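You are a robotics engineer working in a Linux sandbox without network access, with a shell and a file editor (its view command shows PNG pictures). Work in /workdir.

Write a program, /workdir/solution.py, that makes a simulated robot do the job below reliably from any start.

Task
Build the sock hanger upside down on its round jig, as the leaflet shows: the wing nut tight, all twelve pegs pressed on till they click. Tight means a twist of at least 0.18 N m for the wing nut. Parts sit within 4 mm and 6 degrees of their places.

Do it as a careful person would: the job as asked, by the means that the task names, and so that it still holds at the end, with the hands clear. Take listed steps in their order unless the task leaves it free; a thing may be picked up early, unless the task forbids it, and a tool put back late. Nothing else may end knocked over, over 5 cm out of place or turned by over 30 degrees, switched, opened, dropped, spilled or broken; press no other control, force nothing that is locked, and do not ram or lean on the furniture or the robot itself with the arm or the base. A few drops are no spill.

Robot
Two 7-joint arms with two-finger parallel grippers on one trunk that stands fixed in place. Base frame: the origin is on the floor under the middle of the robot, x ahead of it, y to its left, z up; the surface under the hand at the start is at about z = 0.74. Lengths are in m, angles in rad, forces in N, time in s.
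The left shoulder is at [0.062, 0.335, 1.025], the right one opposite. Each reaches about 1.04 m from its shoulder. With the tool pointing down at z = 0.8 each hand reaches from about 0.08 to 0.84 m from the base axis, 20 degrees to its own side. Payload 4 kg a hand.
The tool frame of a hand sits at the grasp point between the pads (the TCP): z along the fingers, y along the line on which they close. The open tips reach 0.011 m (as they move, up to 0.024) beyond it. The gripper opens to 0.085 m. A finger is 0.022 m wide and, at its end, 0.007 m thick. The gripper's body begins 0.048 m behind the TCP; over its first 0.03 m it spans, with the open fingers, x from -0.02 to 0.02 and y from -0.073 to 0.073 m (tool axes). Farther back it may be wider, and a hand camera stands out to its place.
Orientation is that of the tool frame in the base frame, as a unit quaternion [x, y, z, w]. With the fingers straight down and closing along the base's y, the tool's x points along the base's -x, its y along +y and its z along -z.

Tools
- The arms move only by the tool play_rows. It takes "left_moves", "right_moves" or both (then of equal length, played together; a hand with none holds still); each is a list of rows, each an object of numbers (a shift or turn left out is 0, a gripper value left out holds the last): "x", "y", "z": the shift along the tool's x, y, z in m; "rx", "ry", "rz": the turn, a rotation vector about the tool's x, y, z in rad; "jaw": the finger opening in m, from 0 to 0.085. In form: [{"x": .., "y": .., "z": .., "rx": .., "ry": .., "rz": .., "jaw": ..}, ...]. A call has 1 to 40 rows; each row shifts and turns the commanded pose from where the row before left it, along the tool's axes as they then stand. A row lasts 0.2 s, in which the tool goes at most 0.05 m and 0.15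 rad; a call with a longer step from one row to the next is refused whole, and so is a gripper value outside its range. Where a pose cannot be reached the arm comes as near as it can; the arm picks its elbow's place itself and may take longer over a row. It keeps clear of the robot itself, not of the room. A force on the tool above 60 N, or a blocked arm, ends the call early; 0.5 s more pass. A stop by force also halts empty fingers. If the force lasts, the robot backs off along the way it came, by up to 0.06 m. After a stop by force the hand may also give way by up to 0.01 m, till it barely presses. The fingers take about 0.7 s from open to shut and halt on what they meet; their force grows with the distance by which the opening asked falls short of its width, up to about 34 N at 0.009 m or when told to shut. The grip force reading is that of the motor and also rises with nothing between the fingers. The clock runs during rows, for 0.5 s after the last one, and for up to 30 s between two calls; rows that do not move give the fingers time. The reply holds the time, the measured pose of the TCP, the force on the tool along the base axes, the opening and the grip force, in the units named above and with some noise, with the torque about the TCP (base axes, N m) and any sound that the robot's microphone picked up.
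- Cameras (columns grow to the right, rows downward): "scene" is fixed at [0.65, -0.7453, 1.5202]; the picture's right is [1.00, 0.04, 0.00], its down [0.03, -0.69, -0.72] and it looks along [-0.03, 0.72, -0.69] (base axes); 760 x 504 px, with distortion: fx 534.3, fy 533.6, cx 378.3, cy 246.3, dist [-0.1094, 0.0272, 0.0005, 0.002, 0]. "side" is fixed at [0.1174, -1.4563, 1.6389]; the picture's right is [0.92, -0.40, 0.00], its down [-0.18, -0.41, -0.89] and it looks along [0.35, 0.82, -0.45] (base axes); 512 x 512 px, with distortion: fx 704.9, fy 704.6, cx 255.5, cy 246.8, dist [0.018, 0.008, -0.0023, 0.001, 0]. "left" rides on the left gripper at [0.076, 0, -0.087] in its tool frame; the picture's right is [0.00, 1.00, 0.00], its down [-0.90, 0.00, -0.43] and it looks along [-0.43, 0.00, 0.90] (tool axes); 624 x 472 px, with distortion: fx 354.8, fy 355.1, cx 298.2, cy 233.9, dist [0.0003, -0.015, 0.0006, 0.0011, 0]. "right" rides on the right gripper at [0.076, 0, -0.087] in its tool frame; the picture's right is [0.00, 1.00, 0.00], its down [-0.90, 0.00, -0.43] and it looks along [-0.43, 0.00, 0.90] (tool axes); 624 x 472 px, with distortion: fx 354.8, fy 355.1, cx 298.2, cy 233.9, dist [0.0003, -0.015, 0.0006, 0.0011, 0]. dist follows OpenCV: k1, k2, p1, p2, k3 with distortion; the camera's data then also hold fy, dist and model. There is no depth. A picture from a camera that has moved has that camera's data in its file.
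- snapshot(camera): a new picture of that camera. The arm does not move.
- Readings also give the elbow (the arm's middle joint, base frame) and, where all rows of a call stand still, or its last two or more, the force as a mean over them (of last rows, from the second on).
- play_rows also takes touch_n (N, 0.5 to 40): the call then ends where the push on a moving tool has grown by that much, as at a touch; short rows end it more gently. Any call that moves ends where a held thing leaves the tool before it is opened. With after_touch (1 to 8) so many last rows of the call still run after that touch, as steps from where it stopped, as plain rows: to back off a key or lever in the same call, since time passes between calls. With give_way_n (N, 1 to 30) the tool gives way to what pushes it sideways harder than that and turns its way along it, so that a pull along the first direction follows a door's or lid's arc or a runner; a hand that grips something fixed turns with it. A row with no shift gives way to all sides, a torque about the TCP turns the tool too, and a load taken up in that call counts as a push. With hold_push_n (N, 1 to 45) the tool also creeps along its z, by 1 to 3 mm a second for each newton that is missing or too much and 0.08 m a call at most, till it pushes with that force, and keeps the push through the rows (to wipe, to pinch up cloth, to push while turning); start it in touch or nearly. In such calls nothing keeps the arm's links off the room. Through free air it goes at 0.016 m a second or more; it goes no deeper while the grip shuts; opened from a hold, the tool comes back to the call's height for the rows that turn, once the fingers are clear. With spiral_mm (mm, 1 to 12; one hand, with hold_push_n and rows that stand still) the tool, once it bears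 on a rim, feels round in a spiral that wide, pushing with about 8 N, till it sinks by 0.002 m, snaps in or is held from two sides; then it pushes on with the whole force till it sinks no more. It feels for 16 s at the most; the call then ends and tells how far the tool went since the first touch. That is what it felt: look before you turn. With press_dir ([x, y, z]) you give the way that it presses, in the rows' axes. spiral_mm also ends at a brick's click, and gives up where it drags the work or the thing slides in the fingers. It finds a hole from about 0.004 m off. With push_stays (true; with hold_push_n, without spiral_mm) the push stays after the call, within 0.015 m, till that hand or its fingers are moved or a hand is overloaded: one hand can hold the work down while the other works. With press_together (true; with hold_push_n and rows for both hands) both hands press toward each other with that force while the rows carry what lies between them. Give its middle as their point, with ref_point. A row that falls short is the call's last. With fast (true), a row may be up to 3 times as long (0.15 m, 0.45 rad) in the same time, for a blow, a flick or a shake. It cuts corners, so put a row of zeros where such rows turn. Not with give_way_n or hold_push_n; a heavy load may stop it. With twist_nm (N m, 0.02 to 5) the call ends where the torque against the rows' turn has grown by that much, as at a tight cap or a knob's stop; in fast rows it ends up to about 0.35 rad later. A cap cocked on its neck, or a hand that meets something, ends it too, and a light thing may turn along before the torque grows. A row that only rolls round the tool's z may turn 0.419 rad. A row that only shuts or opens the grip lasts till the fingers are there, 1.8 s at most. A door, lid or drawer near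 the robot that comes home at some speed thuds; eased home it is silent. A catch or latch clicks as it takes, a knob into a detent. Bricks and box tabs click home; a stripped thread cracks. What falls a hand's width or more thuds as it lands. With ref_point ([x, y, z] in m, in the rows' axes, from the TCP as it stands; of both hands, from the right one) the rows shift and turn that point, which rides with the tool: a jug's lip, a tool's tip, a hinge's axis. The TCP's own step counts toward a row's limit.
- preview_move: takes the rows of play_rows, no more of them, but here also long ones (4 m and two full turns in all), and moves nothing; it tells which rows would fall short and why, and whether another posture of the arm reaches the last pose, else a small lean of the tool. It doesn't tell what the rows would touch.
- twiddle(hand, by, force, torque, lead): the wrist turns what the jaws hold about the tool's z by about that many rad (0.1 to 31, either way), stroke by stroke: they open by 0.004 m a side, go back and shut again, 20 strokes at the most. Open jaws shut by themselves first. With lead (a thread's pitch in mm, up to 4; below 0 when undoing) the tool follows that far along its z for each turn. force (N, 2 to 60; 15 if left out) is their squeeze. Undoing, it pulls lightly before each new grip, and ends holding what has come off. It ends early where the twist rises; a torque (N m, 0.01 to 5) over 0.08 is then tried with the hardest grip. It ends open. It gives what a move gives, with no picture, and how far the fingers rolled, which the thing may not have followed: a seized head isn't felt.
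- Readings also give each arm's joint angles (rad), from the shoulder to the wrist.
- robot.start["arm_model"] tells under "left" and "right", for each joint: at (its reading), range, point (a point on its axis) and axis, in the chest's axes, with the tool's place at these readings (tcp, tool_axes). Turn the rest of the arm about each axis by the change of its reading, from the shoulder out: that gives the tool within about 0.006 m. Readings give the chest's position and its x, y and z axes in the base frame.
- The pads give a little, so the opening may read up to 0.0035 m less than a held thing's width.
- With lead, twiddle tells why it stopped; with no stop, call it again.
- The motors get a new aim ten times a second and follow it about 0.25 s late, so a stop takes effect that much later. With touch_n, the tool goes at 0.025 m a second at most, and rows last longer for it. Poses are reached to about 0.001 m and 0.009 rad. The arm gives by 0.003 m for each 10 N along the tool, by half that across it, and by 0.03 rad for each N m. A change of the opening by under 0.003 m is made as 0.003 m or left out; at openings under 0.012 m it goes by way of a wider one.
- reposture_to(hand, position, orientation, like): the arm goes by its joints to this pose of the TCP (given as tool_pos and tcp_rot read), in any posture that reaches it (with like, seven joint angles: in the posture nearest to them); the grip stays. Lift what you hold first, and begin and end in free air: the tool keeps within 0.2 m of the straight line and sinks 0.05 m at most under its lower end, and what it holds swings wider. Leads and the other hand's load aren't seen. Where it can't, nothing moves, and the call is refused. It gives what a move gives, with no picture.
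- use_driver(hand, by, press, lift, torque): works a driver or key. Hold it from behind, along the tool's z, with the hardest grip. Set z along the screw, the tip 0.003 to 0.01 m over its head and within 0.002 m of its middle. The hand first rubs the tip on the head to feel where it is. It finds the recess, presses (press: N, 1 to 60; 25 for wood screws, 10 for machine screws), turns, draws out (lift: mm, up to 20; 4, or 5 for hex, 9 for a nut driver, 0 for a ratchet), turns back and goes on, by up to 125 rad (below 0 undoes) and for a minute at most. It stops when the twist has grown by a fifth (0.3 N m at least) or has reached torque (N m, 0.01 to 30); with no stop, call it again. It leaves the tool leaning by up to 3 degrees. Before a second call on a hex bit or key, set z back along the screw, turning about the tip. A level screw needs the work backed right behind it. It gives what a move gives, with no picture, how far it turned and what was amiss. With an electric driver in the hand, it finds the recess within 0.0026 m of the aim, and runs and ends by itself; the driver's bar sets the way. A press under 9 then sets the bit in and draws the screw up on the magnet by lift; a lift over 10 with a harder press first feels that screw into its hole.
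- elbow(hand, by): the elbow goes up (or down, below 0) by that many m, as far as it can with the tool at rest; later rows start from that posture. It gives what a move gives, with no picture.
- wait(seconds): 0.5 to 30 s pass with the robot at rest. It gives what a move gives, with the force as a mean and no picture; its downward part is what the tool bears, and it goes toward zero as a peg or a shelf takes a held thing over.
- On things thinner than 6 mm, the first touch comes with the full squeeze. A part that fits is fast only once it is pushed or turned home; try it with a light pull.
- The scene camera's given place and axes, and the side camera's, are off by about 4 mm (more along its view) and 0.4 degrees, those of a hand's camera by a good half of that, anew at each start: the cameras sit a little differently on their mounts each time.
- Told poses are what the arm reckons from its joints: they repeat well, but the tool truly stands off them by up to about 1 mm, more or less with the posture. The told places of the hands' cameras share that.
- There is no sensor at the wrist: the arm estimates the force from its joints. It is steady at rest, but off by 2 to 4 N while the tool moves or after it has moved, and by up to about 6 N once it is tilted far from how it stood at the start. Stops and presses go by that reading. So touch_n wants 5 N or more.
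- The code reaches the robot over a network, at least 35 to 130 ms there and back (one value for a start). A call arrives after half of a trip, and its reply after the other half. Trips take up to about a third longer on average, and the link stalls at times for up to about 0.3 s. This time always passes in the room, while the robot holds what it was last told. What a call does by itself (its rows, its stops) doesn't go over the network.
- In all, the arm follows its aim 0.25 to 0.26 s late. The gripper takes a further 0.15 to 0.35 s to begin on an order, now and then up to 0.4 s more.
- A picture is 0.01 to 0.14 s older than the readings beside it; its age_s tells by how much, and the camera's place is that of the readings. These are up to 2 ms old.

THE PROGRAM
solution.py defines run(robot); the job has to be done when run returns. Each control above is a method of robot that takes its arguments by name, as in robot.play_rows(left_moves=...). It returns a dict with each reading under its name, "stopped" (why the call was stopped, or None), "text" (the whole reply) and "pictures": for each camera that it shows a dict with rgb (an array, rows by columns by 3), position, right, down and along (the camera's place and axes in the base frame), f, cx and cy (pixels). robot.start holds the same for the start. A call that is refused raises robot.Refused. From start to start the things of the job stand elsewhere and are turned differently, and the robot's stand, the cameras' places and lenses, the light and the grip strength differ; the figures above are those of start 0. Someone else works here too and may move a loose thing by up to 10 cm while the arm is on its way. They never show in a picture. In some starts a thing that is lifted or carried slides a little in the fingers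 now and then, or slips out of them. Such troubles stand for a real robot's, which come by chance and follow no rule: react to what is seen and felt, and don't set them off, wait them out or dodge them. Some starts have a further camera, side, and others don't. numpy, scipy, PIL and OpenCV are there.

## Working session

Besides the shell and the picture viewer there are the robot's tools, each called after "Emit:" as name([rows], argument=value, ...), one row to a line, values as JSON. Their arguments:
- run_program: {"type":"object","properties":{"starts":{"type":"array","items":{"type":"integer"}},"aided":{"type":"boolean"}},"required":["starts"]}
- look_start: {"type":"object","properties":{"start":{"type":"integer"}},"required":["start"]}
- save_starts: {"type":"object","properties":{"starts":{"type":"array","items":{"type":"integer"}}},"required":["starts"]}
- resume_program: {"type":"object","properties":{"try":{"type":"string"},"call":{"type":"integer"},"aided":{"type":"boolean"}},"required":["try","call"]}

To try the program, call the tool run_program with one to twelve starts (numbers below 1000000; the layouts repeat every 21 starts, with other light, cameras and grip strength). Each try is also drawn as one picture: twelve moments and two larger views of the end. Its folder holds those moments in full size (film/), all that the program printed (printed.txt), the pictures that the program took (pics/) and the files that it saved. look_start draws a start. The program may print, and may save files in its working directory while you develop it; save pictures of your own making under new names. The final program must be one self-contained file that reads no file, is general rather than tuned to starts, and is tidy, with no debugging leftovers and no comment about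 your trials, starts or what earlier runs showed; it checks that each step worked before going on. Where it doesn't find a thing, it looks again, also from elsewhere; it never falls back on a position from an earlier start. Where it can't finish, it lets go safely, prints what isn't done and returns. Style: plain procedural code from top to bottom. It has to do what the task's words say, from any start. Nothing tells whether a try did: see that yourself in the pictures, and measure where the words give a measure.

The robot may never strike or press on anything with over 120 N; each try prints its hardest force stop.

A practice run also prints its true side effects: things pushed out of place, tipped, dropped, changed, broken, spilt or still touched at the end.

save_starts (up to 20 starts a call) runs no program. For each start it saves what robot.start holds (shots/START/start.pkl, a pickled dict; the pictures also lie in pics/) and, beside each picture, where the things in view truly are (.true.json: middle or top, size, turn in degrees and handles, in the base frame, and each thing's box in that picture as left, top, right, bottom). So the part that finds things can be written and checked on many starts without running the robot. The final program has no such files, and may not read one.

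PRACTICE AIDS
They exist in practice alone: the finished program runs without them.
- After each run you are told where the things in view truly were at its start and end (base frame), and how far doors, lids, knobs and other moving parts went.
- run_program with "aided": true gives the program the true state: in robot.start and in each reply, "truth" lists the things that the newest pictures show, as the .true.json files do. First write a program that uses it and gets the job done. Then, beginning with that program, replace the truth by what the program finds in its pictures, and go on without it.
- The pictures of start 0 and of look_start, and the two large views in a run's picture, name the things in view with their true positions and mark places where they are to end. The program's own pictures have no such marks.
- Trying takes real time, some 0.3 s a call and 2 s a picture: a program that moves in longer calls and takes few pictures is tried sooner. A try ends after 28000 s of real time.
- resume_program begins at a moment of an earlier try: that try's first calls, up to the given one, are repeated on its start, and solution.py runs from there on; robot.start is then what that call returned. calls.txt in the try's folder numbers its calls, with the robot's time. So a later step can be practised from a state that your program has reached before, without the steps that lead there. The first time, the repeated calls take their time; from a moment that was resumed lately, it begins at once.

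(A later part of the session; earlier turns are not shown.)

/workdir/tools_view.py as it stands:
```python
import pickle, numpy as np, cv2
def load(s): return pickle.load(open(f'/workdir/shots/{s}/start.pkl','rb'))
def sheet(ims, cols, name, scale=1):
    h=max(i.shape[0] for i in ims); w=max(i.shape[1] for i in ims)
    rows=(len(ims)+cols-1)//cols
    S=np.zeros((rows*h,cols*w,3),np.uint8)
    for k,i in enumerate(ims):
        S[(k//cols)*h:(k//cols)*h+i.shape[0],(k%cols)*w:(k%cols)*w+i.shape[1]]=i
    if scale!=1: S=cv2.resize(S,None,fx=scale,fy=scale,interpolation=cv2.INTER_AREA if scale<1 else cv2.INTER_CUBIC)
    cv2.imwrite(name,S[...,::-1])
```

View /workdir/tmp/a.png

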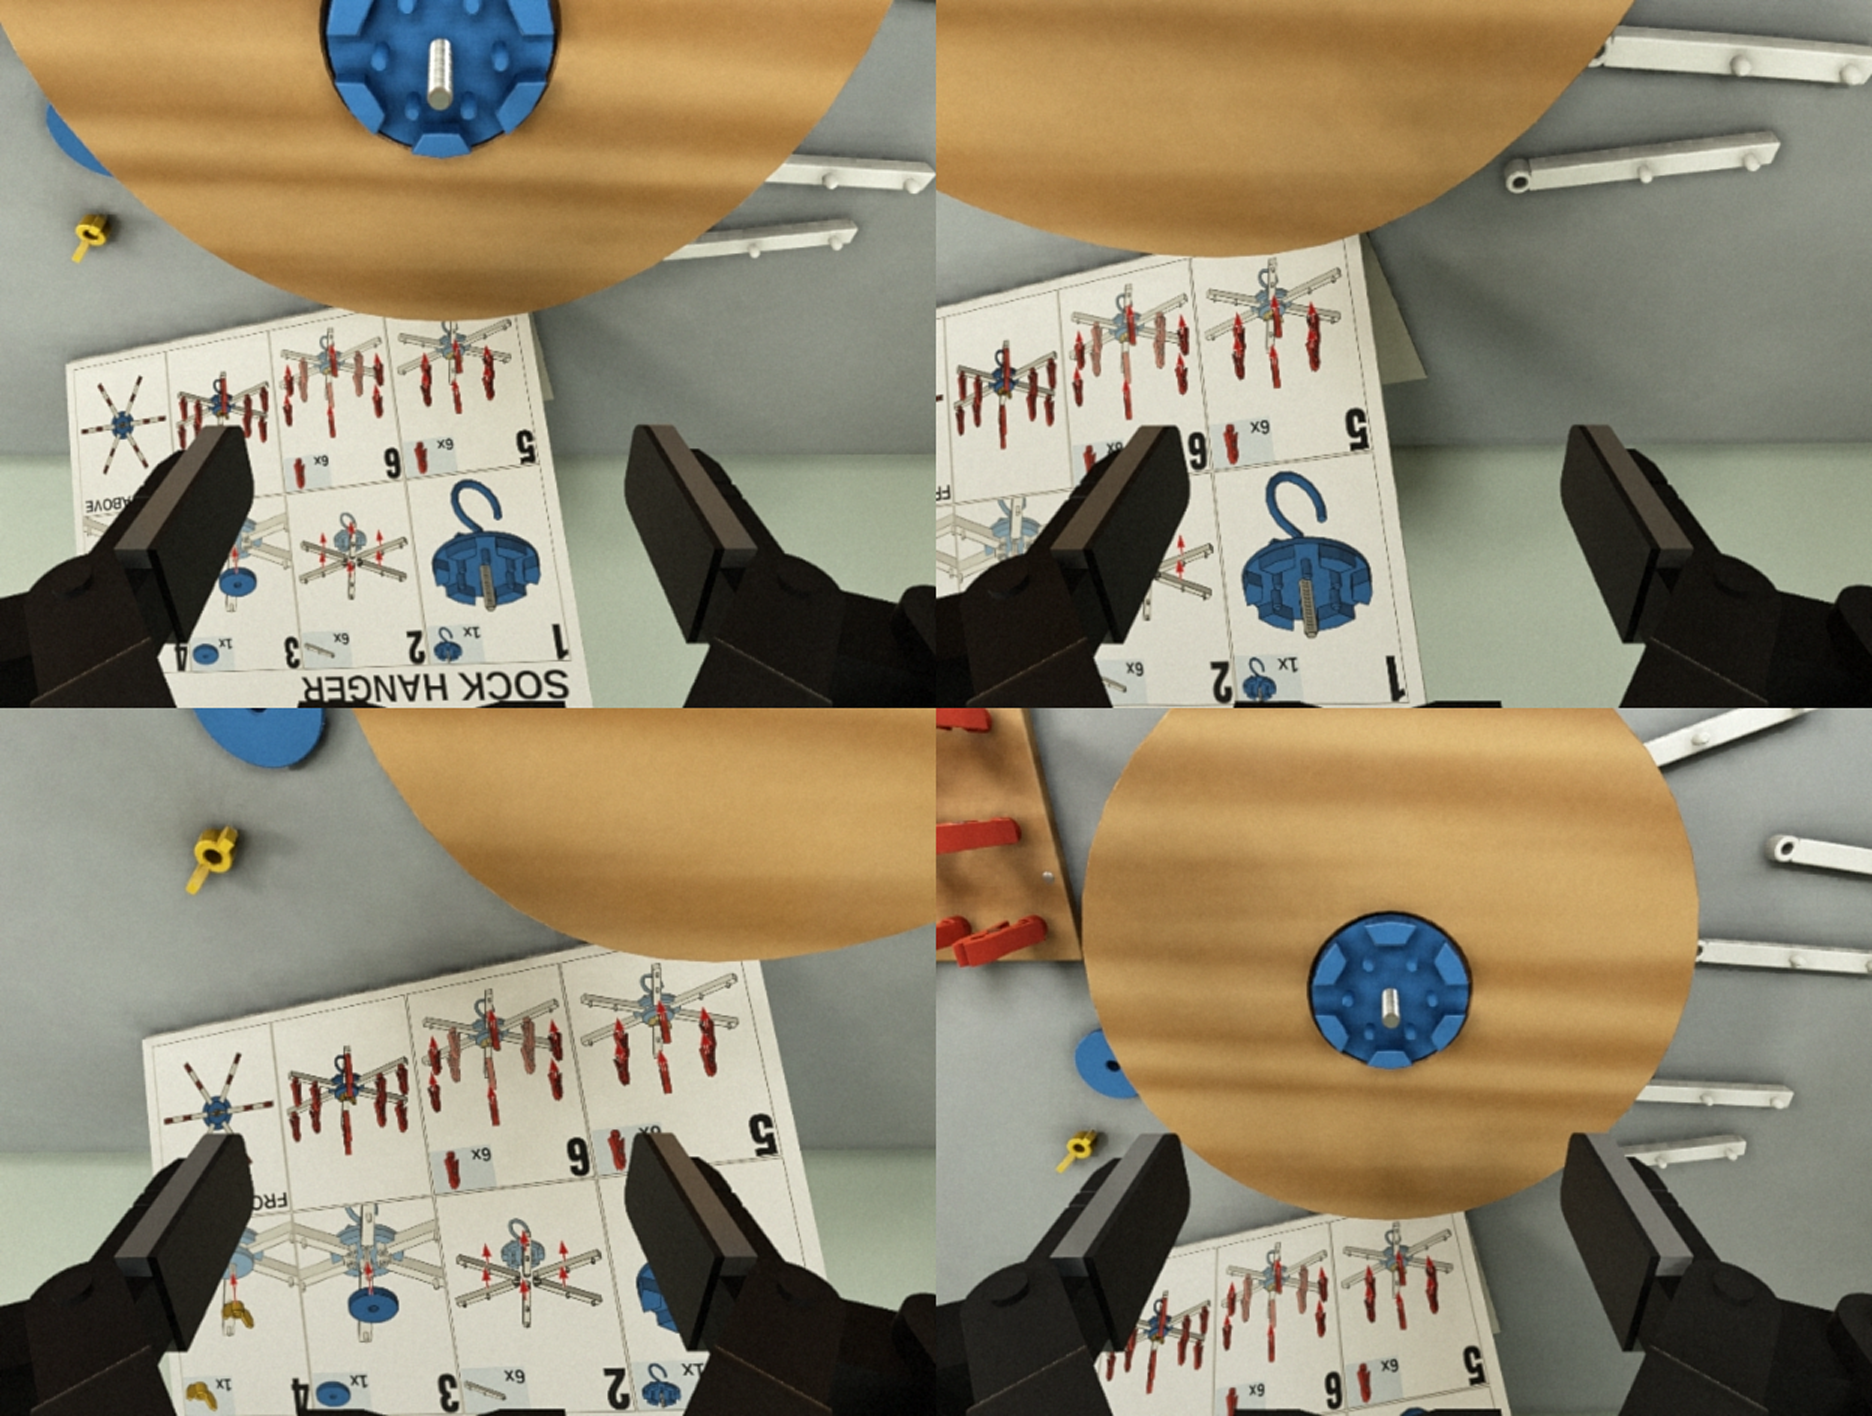

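View /workdir/tmp/b.png

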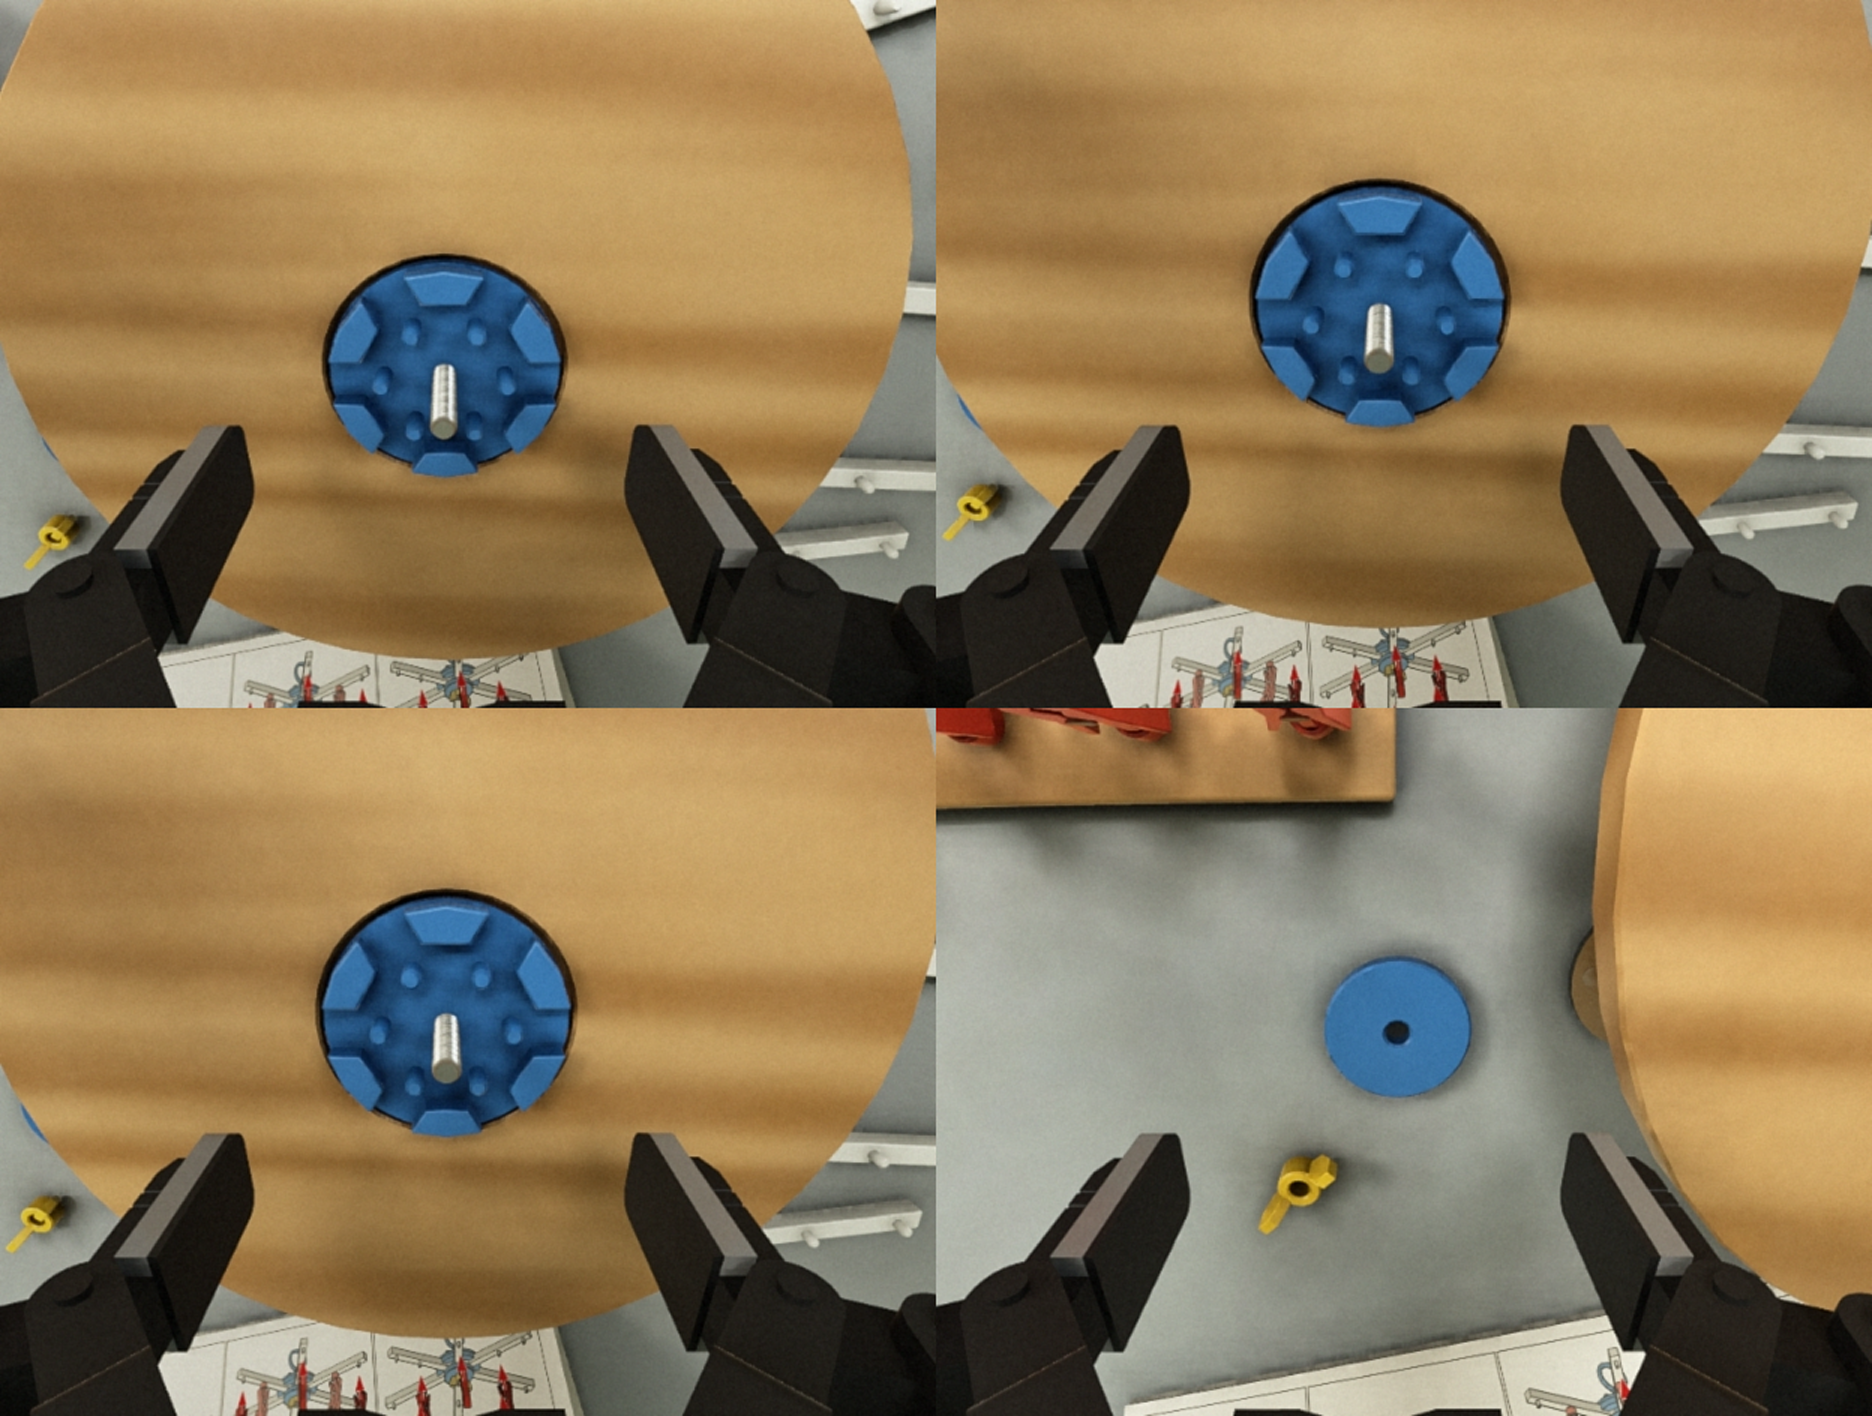

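View /workdir/tmp/c.png

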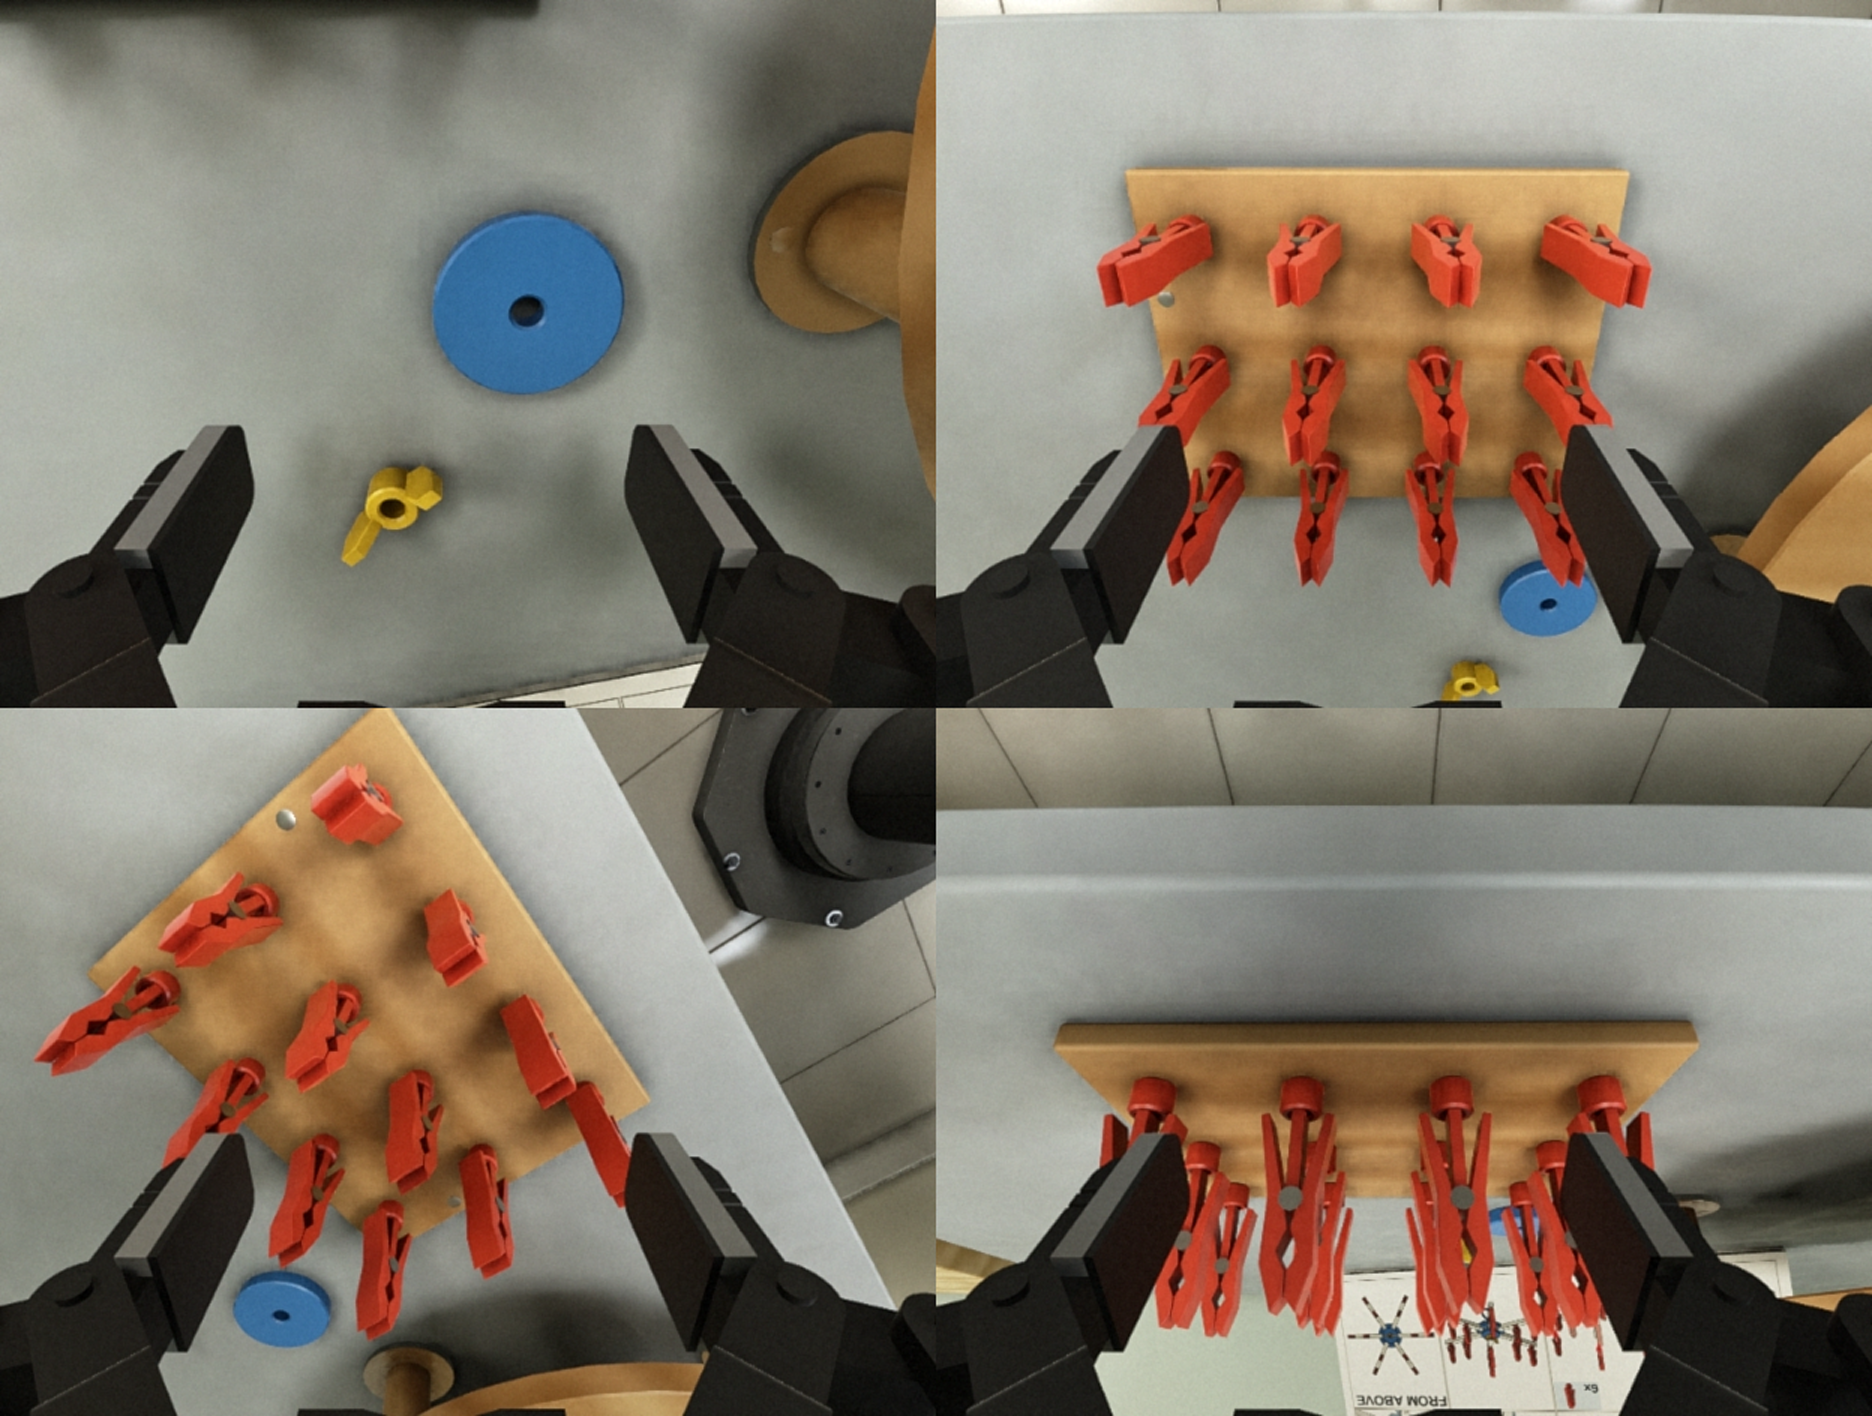

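View /workdir/tmp/d.png

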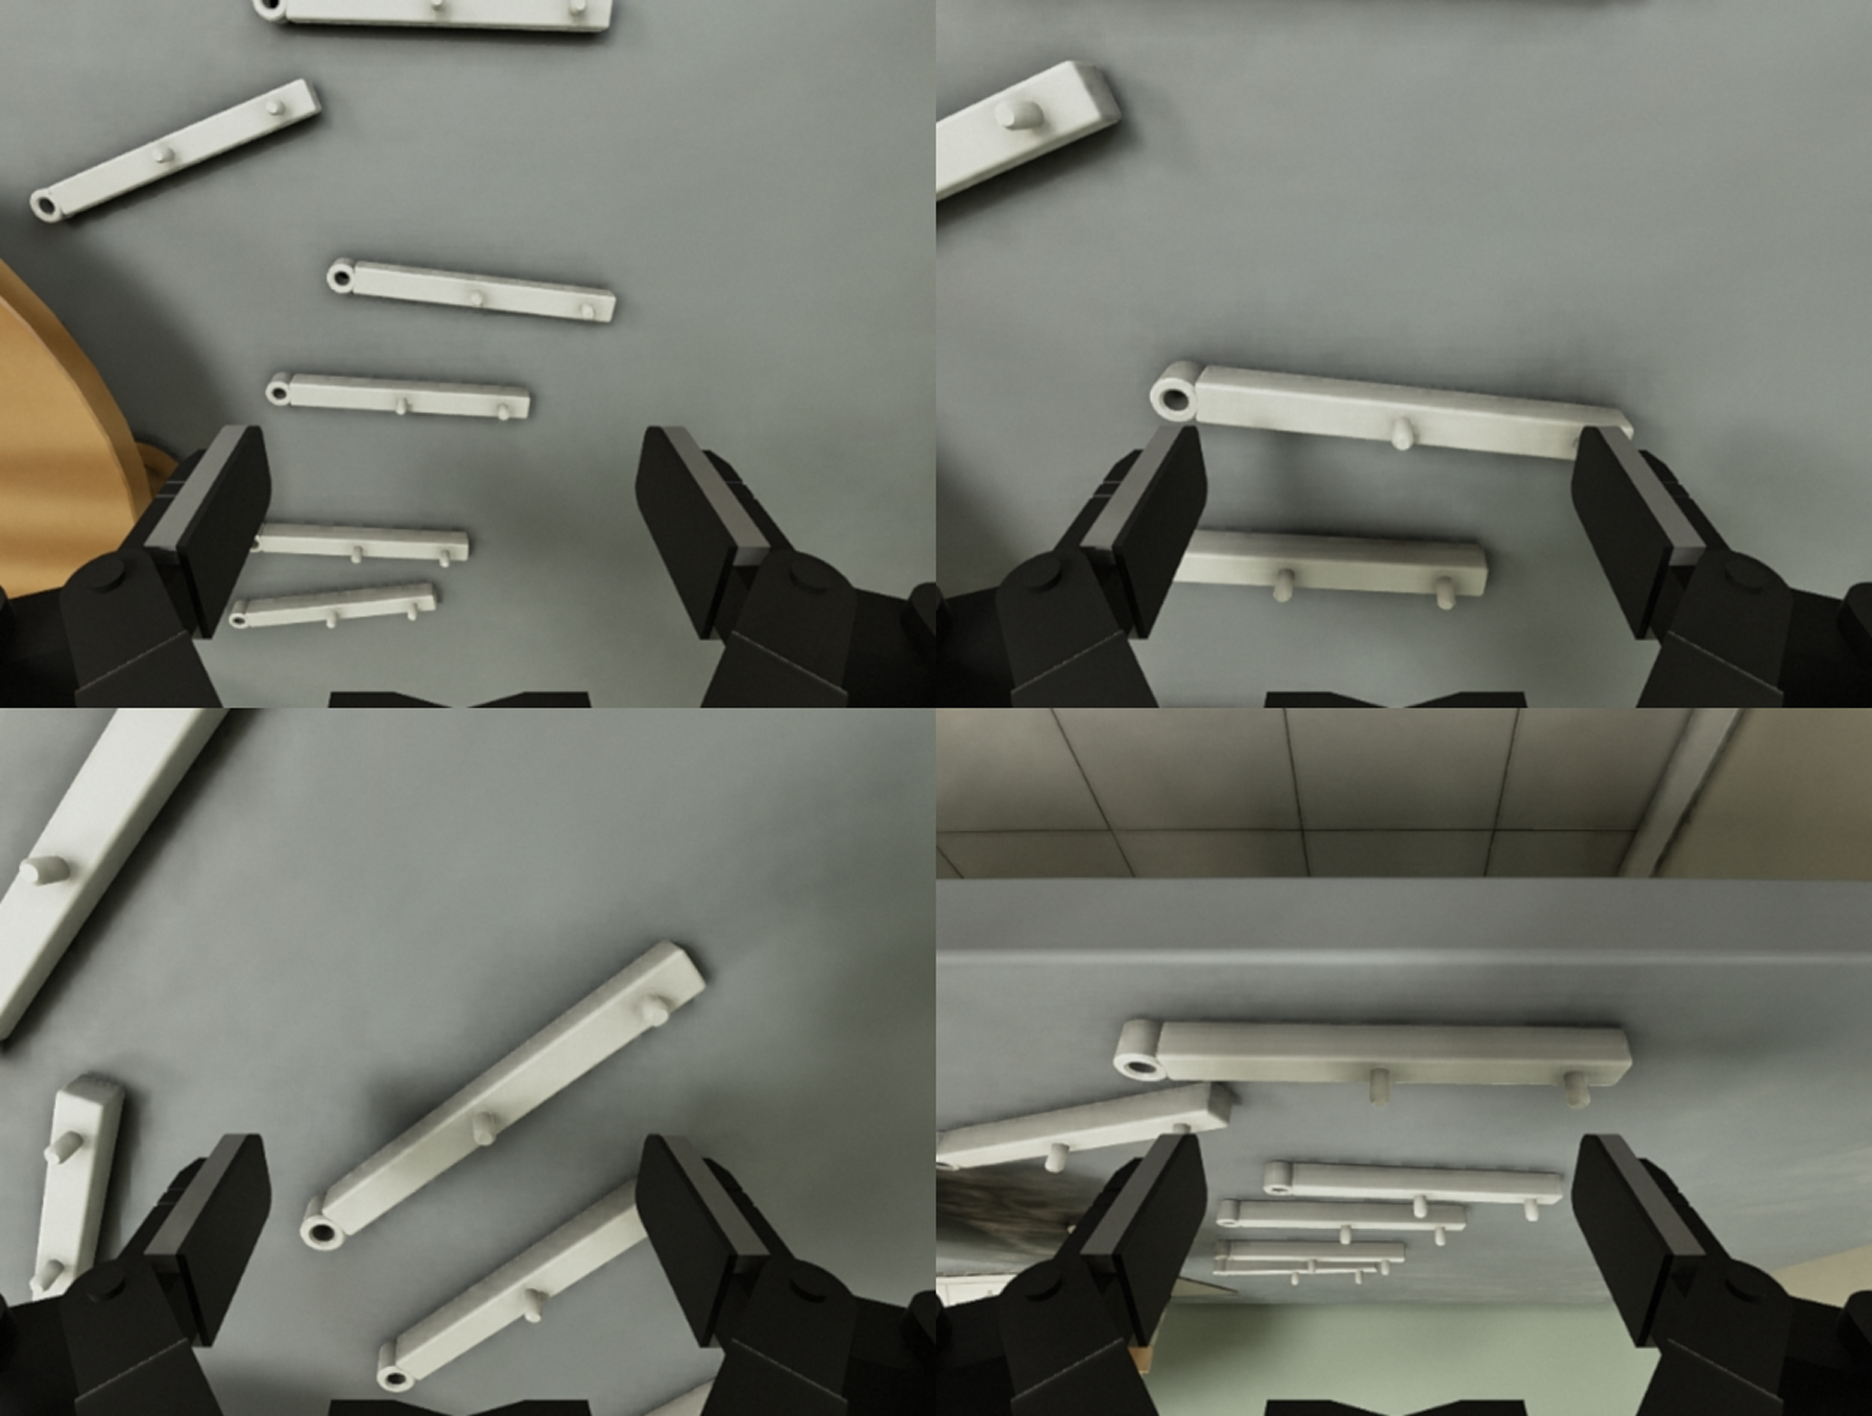

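```bash
cd /workdir; cat >> tools_view.py <<'EOF'
import glob
def shots(run): return [pickle.load(open(f,'rb')) for f in sorted(glob.glob(f'/workdir/runs/{run}/shot*.pkl'))]
def proj(c,P):
    P=np.asarray(P,float); R=np.array([c['right'],c['down'],c['along']]); Q=(P-c['position'])@R.T
    x=Q[...,0]/Q[...,2]; y=Q[...,1]/Q[...,2]; k1,k2,p1,p2,k3=c['dist']; r2=x*x+y*y
    g=1+k1*r2+k2*r2*r2+k3*r2**3
    return np.stack([c['f']*(x*g+2*p1*x*y+p2*(r2+2*x*x))+c['cx'],c['fy']*(y*g+p1*(r2+2*y*y)+2*p2*x*y)+c['cy']],-1)
def ray(c,uv):
    K=np.array([[c['f'],0,c['cx']],[0,c['fy'],c['cy']],[0,0,1]])
    n=cv2.undistortPoints(np.asarray(uv,float).reshape(-1,1,2),K,np.asarray(c['dist'],float)).reshape(-1,2)
    d=np.c_[n,np.ones(len(n))]@np.array([c['right'],c['down'],c['along']])
    return d/np.linalg.norm(d,axis=1,keepdims=True)
def tri(cs,uvs):
    A=np.zeros((3,3));b=np.zeros(3)
    for c,uv in zip(cs,uvs):
        d=ray(c,uv)[0];M=np.eye(3)-np.outer(d,d);A+=M;b+=M@c['position']
    return np.linalg.solve(A,b)
def onz(c,uv,z):
    d=ray(c,uv); return c['position']+d*((z-c['position'][2])/d[:,2])[:,None]
def ortho(c,cen,half,z,res=0.0002):
    g=np.arange(-half,half,res)
    X,Y=np.meshgrid(g,g,indexing='ij')
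    uv=proj(c,np.stack([cen[0]-X,cen[1]-Y,np.full_like(X,z)],-1)).astype(np.float32)
    return cv2.remap(c['rgb'],uv[...,0],uv[...,1],cv2.INTER_CUBIC)
def crop(c,x0,y0,x1,y1,s):
    return cv2.resize(c['rgb'][y0:y1,x0:x1],None,fx=s,fy=s,interpolation=cv2.INTER_CUBIC)
EOF
python3 -c "
from tools_view import *
C=shots('002_start0')
print(tri([C[0],C[3],C[4],C[5]],[(293,66),((1390-936)/1.5,(1021-708)/1.5),(443/1.5,429/1.5),((1378-936)/1.5,361/1.5)]))
print(tri([C[0],C[3],C[4],C[5]],[(443/1.5,157/1.5),((1390-936)/1.5,(1070-708)/1.5),(443/1.5,477/1.5),((1380-936)/1.5,427/1.5)]))
im=crop(C[2],90,170,540,380,4)[::-1,::-1]
sheet([im],1,'tmp/a.png')
"
```

```text
[ 0.68530273 -0.00258927  0.85002933]
[ 0.72690247 -0.00229886  0.82098977]
```

View /workdir/tmp/a.png

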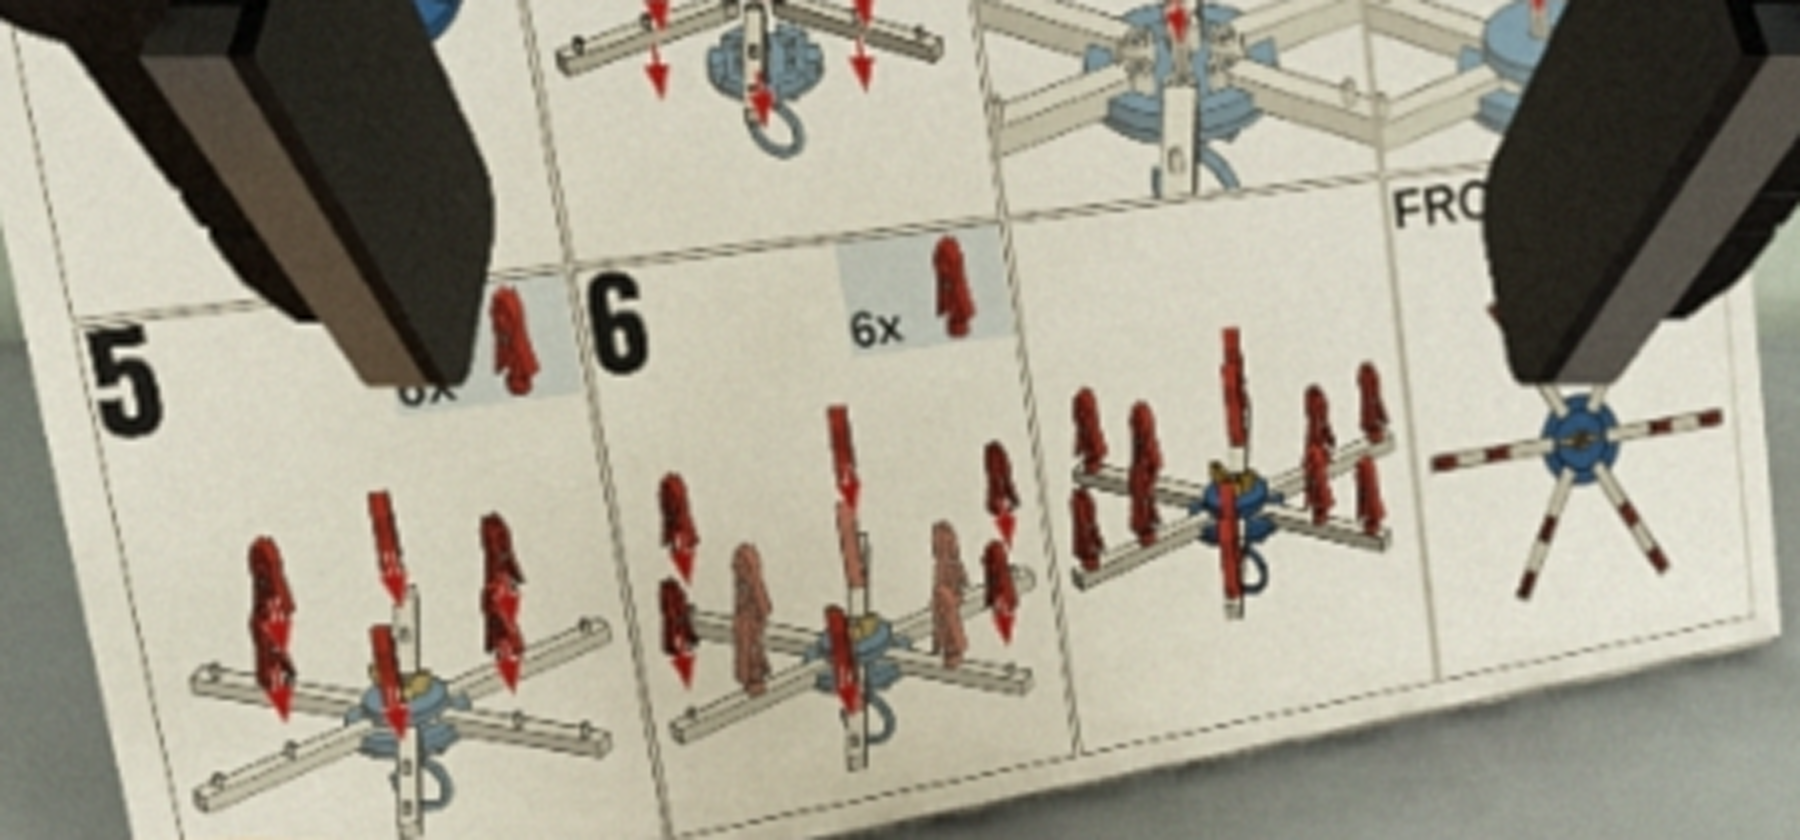

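```bash
cd /workdir; cat > kin.py <<'EOF'
import numpy as np
from scipy.spatial.transform import Rotation as Rot
from tools_view import load
D=load(0); M=D['arm_model']
def fk(h,q):
    m=M[h]; R=np.eye(3); t=np.zeros(3); pts=[];ax=[]
    for i in range(7):
        a=np.array(m['axis'][i]);a/=np.linalg.norm(a);p=np.array(m['point'][i])
        pts.append(R@p+t);ax.append(R@a)
        Ri=Rot.from_rotvec(a*(q[i]-m['at'][i])).as_matrix()
        t=t+R@(p-Ri@p);R=R@Ri
    c=np.array(D['chest position'])
    return R@np.array(m['tcp'])+t+c,R@np.array(m['tool_axes']).T,np.array(pts)+c,np.array(ax)
def down(yaw=0.0,pitch=0.0,roll=0.0):
    return Rot.from_euler('z',yaw).as_matrix()@Rot.from_euler('y',-pitch).as_matrix()@np.diag([-1.,1,-1])
if __name__=='__main__':
    for h in M:
        p,R,pts,ax=fk(h,M[h]['at']); print(np.linalg.norm(pts[3]-pts[1]),np.linalg.norm(pts[5]-pts[3]),np.linalg.norm(p-pts[5]))
    hub=np.array([0.685,0,0])
    def reach(h,p,R):
        sh=np.array([0.06,0.33 if h=='left' else -0.33,1.025]); return np.linalg.norm(p-0.3095*R[:,2]-sh)
    print('arms left; tilt -20..35')
    for h in ('left','right'):
      for r,z in((0.06,0.818),(0.09,0.875),(0.14,0.875),(0.14,0.90)):
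        print(h,r,z)
        for th in (30,90,150,210,270,330):
            a=np.radians(th);p=hub+[r*np.cos(a),r*np.sin(a),z]
            print('  ',th,[round(reach(h,p,down(a,np.radians(t))),3) for t in(-20,-10,0,10,15,20,25,30,35)])
EOF
python3 kin.py
```

```text
0.42077228996216 0.3143893446031528 0.3095004038769577
0.4207229611038599 0.3144161255406599 0.3095000646203488
arms left; tilt -20..35
left 0.06 0.818
   30 [np.float64(0.812), np.float64(0.78), np.float64(0.748), np.float64(0.717), np.float64(0.702), np.float64(0.689), np.float64(0.676), np.float64(0.664), np.float64(0.653)]
   90 [np.float64(0.652), np.float64(0.669), np.float64(0.688), np.float64(0.711), np.float64(0.722), np.float64(0.734), np.float64(0.746), np.float64(0.758), np.float64(0.77)]
   150 [np.float64(0.548), np.float64(0.601), np.float64(0.655), np.float64(0.707), np.float64(0.733), np.float64(0.757), np.float64(0.781), np.float64(0.804), np.float64(0.826)]
   210 [np.float64(0.64), np.float64(0.661), np.float64(0.684), np.float64(0.71), np.float64(0.724), np.float64(0.737), np.float64(0.75), np.float64(0.764), np.float64(0.777)]
   270 [np.float64(0.802), np.float64(0.773), np.float64(0.744), np.float64(0.716), np.float64(0.704), np.float64(0.692), np.float64(0.681), np.float64(0.671), np.float64(0.662)]
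   330 [np.float64(0.877), np.float64(0.826), np.float64(0.774), np.float64(0.72), np.float64(0.693), np.float64(0.666), np.float64(0.64), np.float64(0.615), np.float64(0.591)]
left 0.09 0.875
   30 [np.float64(0.84), np.float64(0.808), np.float64(0.775), np.float64(0.743), np.float64(0.728), np.float64(0.713), np.float64(0.698), np.float64(0.685), np.float64(0.672)]
   90 [np.float64(0.655), np.float64(0.67), np.float64(0.688), np.float64(0.708), np.float64(0.718), np.float64(0.728), np.float64(0.738), np.float64(0.749), np.float64(0.759)]
   150 [np.float64(0.53), np.float64(0.584), np.float64(0.637), np.float64(0.688), np.float64(0.713), np.float64(0.736), np.float64(0.759), np.float64(0.78), np.float64(0.801)]
   210 [np.float64(0.641), np.float64(0.66), np.float64(0.682), np.float64(0.705), np.float64(0.717), np.float64(0.729), np.float64(0.741), np.float64(0.753), np.float64(0.764)]
   270 [np.float64(0.829), np.float64(0.799), np.float64(0.77), np.float64(0.741), np.float64(0.727), np.float64(0.714), np.float64(0.701), np.float64(0.689), np.float64(0.678)]
   330 [np.float64(0.913), np.float64(0.864), np.float64(0.813), np.float64(0.759), np.float64(0.732), np.float64(0.705), np.float64(0.679), np.float64(0.653), np.float64(0.628)]
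left 0.14 0.875
   30 [np.float64(0.875), np.float64(0.841), np.float64(0.806), np.float64(0.772), np.float64(0.755), np.float64(0.739), np.float64(0.724), np.float64(0.709), np.float64(0.695)]
   90 [np.float64(0.646), np.float64(0.658), np.float64(0.672), np.float64(0.688), np.float64(0.697), np.float64(0.706), np.float64(0.715), np.float64(0.723), np.float64(0.732)]
   150 [np.float64(0.482), np.float64(0.536), np.float64(0.589), np.float64(0.64), np.float64(0.664), np.float64(0.687), np.float64(0.71), np.float64(0.731), np.float64(0.751)]
   210 [np.float64(0.628), np.float64(0.644), np.float64(0.663), np.float64(0.683), np.float64(0.693), np.float64(0.703), np.float64(0.714), np.float64(0.724), np.float64(0.735)]
   270 [np.float64(0.861), np.float64(0.83), np.float64(0.798), np.float64(0.767), np.float64(0.752), np.float64(0.737), np.float64(0.723), np.float64(0.71), np.float64(0.698)]
   330 [np.float64(0.963), np.float64(0.914), np.float64(0.862), np.float64(0.808), np.float64(0.781), np.float64(0.754), np.float64(0.728), np.float64(0.702), np.float64(0.677)]
left 0.14 0.9
   30 [np.float64(0.879), np.float64(0.846), np.float64(0.811), np.float64(0.777), np.float64(0.761), np.float64(0.744), np.float64(0.729), np.float64(0.714), np.float64(0.699)]
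   90 [np.float64(0.652), np.float64(0.664), np.float64(0.679), np.float64(0.695), np.float64(0.703), np.float64(0.711), np.float64(0.72), np.float64(0.728), np.float64(0.736)]
   150 [np.float64(0.49), np.float64(0.544), np.float64(0.596), np.float64(0.646), np.float64(0.67), np.float64(0.693), np.float64(0.715), np.float64(0.736), np.float64(0.755)]
   210 [np.float64(0.634), np.float64(0.651), np.float64(0.669), np.float64(0.689), np.float64(0.699), np.float64(0.709), np.float64(0.719), np.float64(0.729), np.float64(0.739)]
   270 [np.float64(0.866), np.float64(0.835), np.float64(0.803), np.float64(0.772), np.float64(0.757), np.float64(0.742), np.float64(0.728), np.float64(0.714), np.float64(0.702)]
   330 [np.float64(0.967), np.float64(0.918), np.float64(0.867), np.float64(0.813), np.float64(0.786), np.float64(0.759), np.float64(0.733), np.float64(0.707), np.float64(0.682)]
right 0.06 0.818
   30 [np.float64(0.877), np.float64(0.826), np.float64(0.774), np.float64(0.72), np.float64(0.693), np.float64(0.666), np.float64(0.64), np.float64(0.615), np.float64(0.591)]
   90 [np.float64(0.802), np.float64(0.773), np.float64(0.744), np.float64(0.716), np.float64(0.704), np.float64(0.692), np.float64(0.681), np.float64(0.671), np.float64(0.662)]
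   150 [np.float64(0.64), np.float64(0.661), np.float64(0.684), np.float64(0.71), np.float64(0.724), np.float64(0.737), np.float64(0.75), np.float64(0.764), np.float64(0.777)]
   210 [np.float64(0.548), np.float64(0.601), np.float64(0.655), np.float64(0.707), np.float64(0.733), np.float64(0.757), np.float64(0.781), np.float64(0.804), np.float64(0.826)]
   270 [np.float64(0.652), np.float64(0.669), np.float64(0.688), np.float64(0.711), np.float64(0.722), np.float64(0.734), np.float64(0.746), np.float64(0.758), np.float64(0.77)]
   330 [np.float64(0.812), np.float64(0.78), np.float64(0.748), np.float64(0.717), np.float64(0.702), np.float64(0.689), np.float64(0.676), np.float64(0.664), np.float64(0.653)]
right 0.09 0.875
   30 [np.float64(0.913), np.float64(0.864), np.float64(0.813), np.float64(0.759), np.float64(0.732), np.float64(0.705), np.float64(0.679), np.float64(0.653), np.float64(0.628)]
   90 [np.float64(0.829), np.float64(0.799), np.float64(0.77), np.float64(0.741), np.float64(0.727), np.float64(0.714), np.float64(0.701), np.float64(0.689), np.float64(0.678)]
   150 [np.float64(0.641), np.float64(0.66), np.float64(0.682), np.float64(0.705), np.float64(0.717), np.float64(0.729), np.float64(0.741), np.float64(0.753), np.float64(0.764)]
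   210 [np.float64(0.53), np.float64(0.584), np.float64(0.637), np.float64(0.688), np.float64(0.713), np.float64(0.736), np.float64(0.759), np.float64(0.78), np.float64(0.801)]
   270 [np.float64(0.655), np.float64(0.67), np.float64(0.688), np.float64(0.708), np.float64(0.718), np.float64(0.728), np.float64(0.738), np.float64(0.749), np.float64(0.759)]
   330 [np.float64(0.84), np.float64(0.808), np.float64(0.775), np.float64(0.743), np.float64(0.728), np.float64(0.713), np.float64(0.698), np.float64(0.685), np.float64(0.672)]
right 0.14 0.875
   30 [np.float64(0.963), np.float64(0.914), np.float64(0.862), np.float64(0.808), np.float64(0.781), np.float64(0.754), np.float64(0.728), np.float64(0.702), np.float64(0.677)]
   90 [np.float64(0.861), np.float64(0.83), np.float64(0.798), np.float64(0.767), np.float64(0.752), np.float64(0.737), np.float64(0.723), np.float64(0.71), np.float64(0.698)]
   150 [np.float64(0.628), np.float64(0.644), np.float64(0.663), np.float64(0.683), np.float64(0.693), np.float64(0.703), np.float64(0.714), np.float64(0.724), np.float64(0.735)]
   210 [np.float64(0.482), np.float64(0.536), np.float64(0.589), np.float64(0.64), np.float64(0.664), np.float64(0.687), np.float64(0.71), np.float64(0.731), np.float64(0.751)]
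   270 [np.float64(0.646), np.float64(0.658), np.float64(0.672), np.float64(0.688), np.float64(0.697), np.float64(0.706), np.float64(0.715), np.float64(0.723), np.float64(0.732)]
   330 [np.float64(0.875), np.float64(0.841), np.float64(0.806), np.float64(0.772), np.float64(0.755), np.float64(0.739), np.float64(0.724), np.float64(0.709), np.float64(0.695)]
right 0.14 0.9
   30 [np.float64(0.967), np.float64(0.918), np.float64(0.867), np.float64(0.813), np.float64(0.786), np.float64(0.759), np.float64(0.733), np.float64(0.707), np.float64(0.682)]
   90 [np.float64(0.866), np.float64(0.835), np.float64(0.803), np.float64(0.772), np.float64(0.757), np.float64(0.742), np.float64(0.728), np.float64(0.714), np.float64(0.702)]
   150 [np.float64(0.634), np.float64(0.651), np.float64(0.669), np.float64(0.689), np.float64(0.699), np.float64(0.709), np.float64(0.719), np.float64(0.729), np.float64(0.739)]
   210 [np.float64(0.49), np.float64(0.544), np.float64(0.596), np.float64(0.646), np.float64(0.67), np.float64(0.693), np.float64(0.715), np.float64(0.736), np.float64(0.755)]
   270 [np.float64(0.652), np.float64(0.664), np.float64(0.679), np.float64(0.695), np.float64(0.703), np.float64(0.711), np.float64(0.72), np.float64(0.728), np.float64(0.736)]
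   330 [np.float64(0.879), np.float64(0.846), np.float64(0.811), np.float64(0.777), np.float64(0.761), np.float64(0.744), np.float64(0.729), np.float64(0.714), np.float64(0.699)]
```

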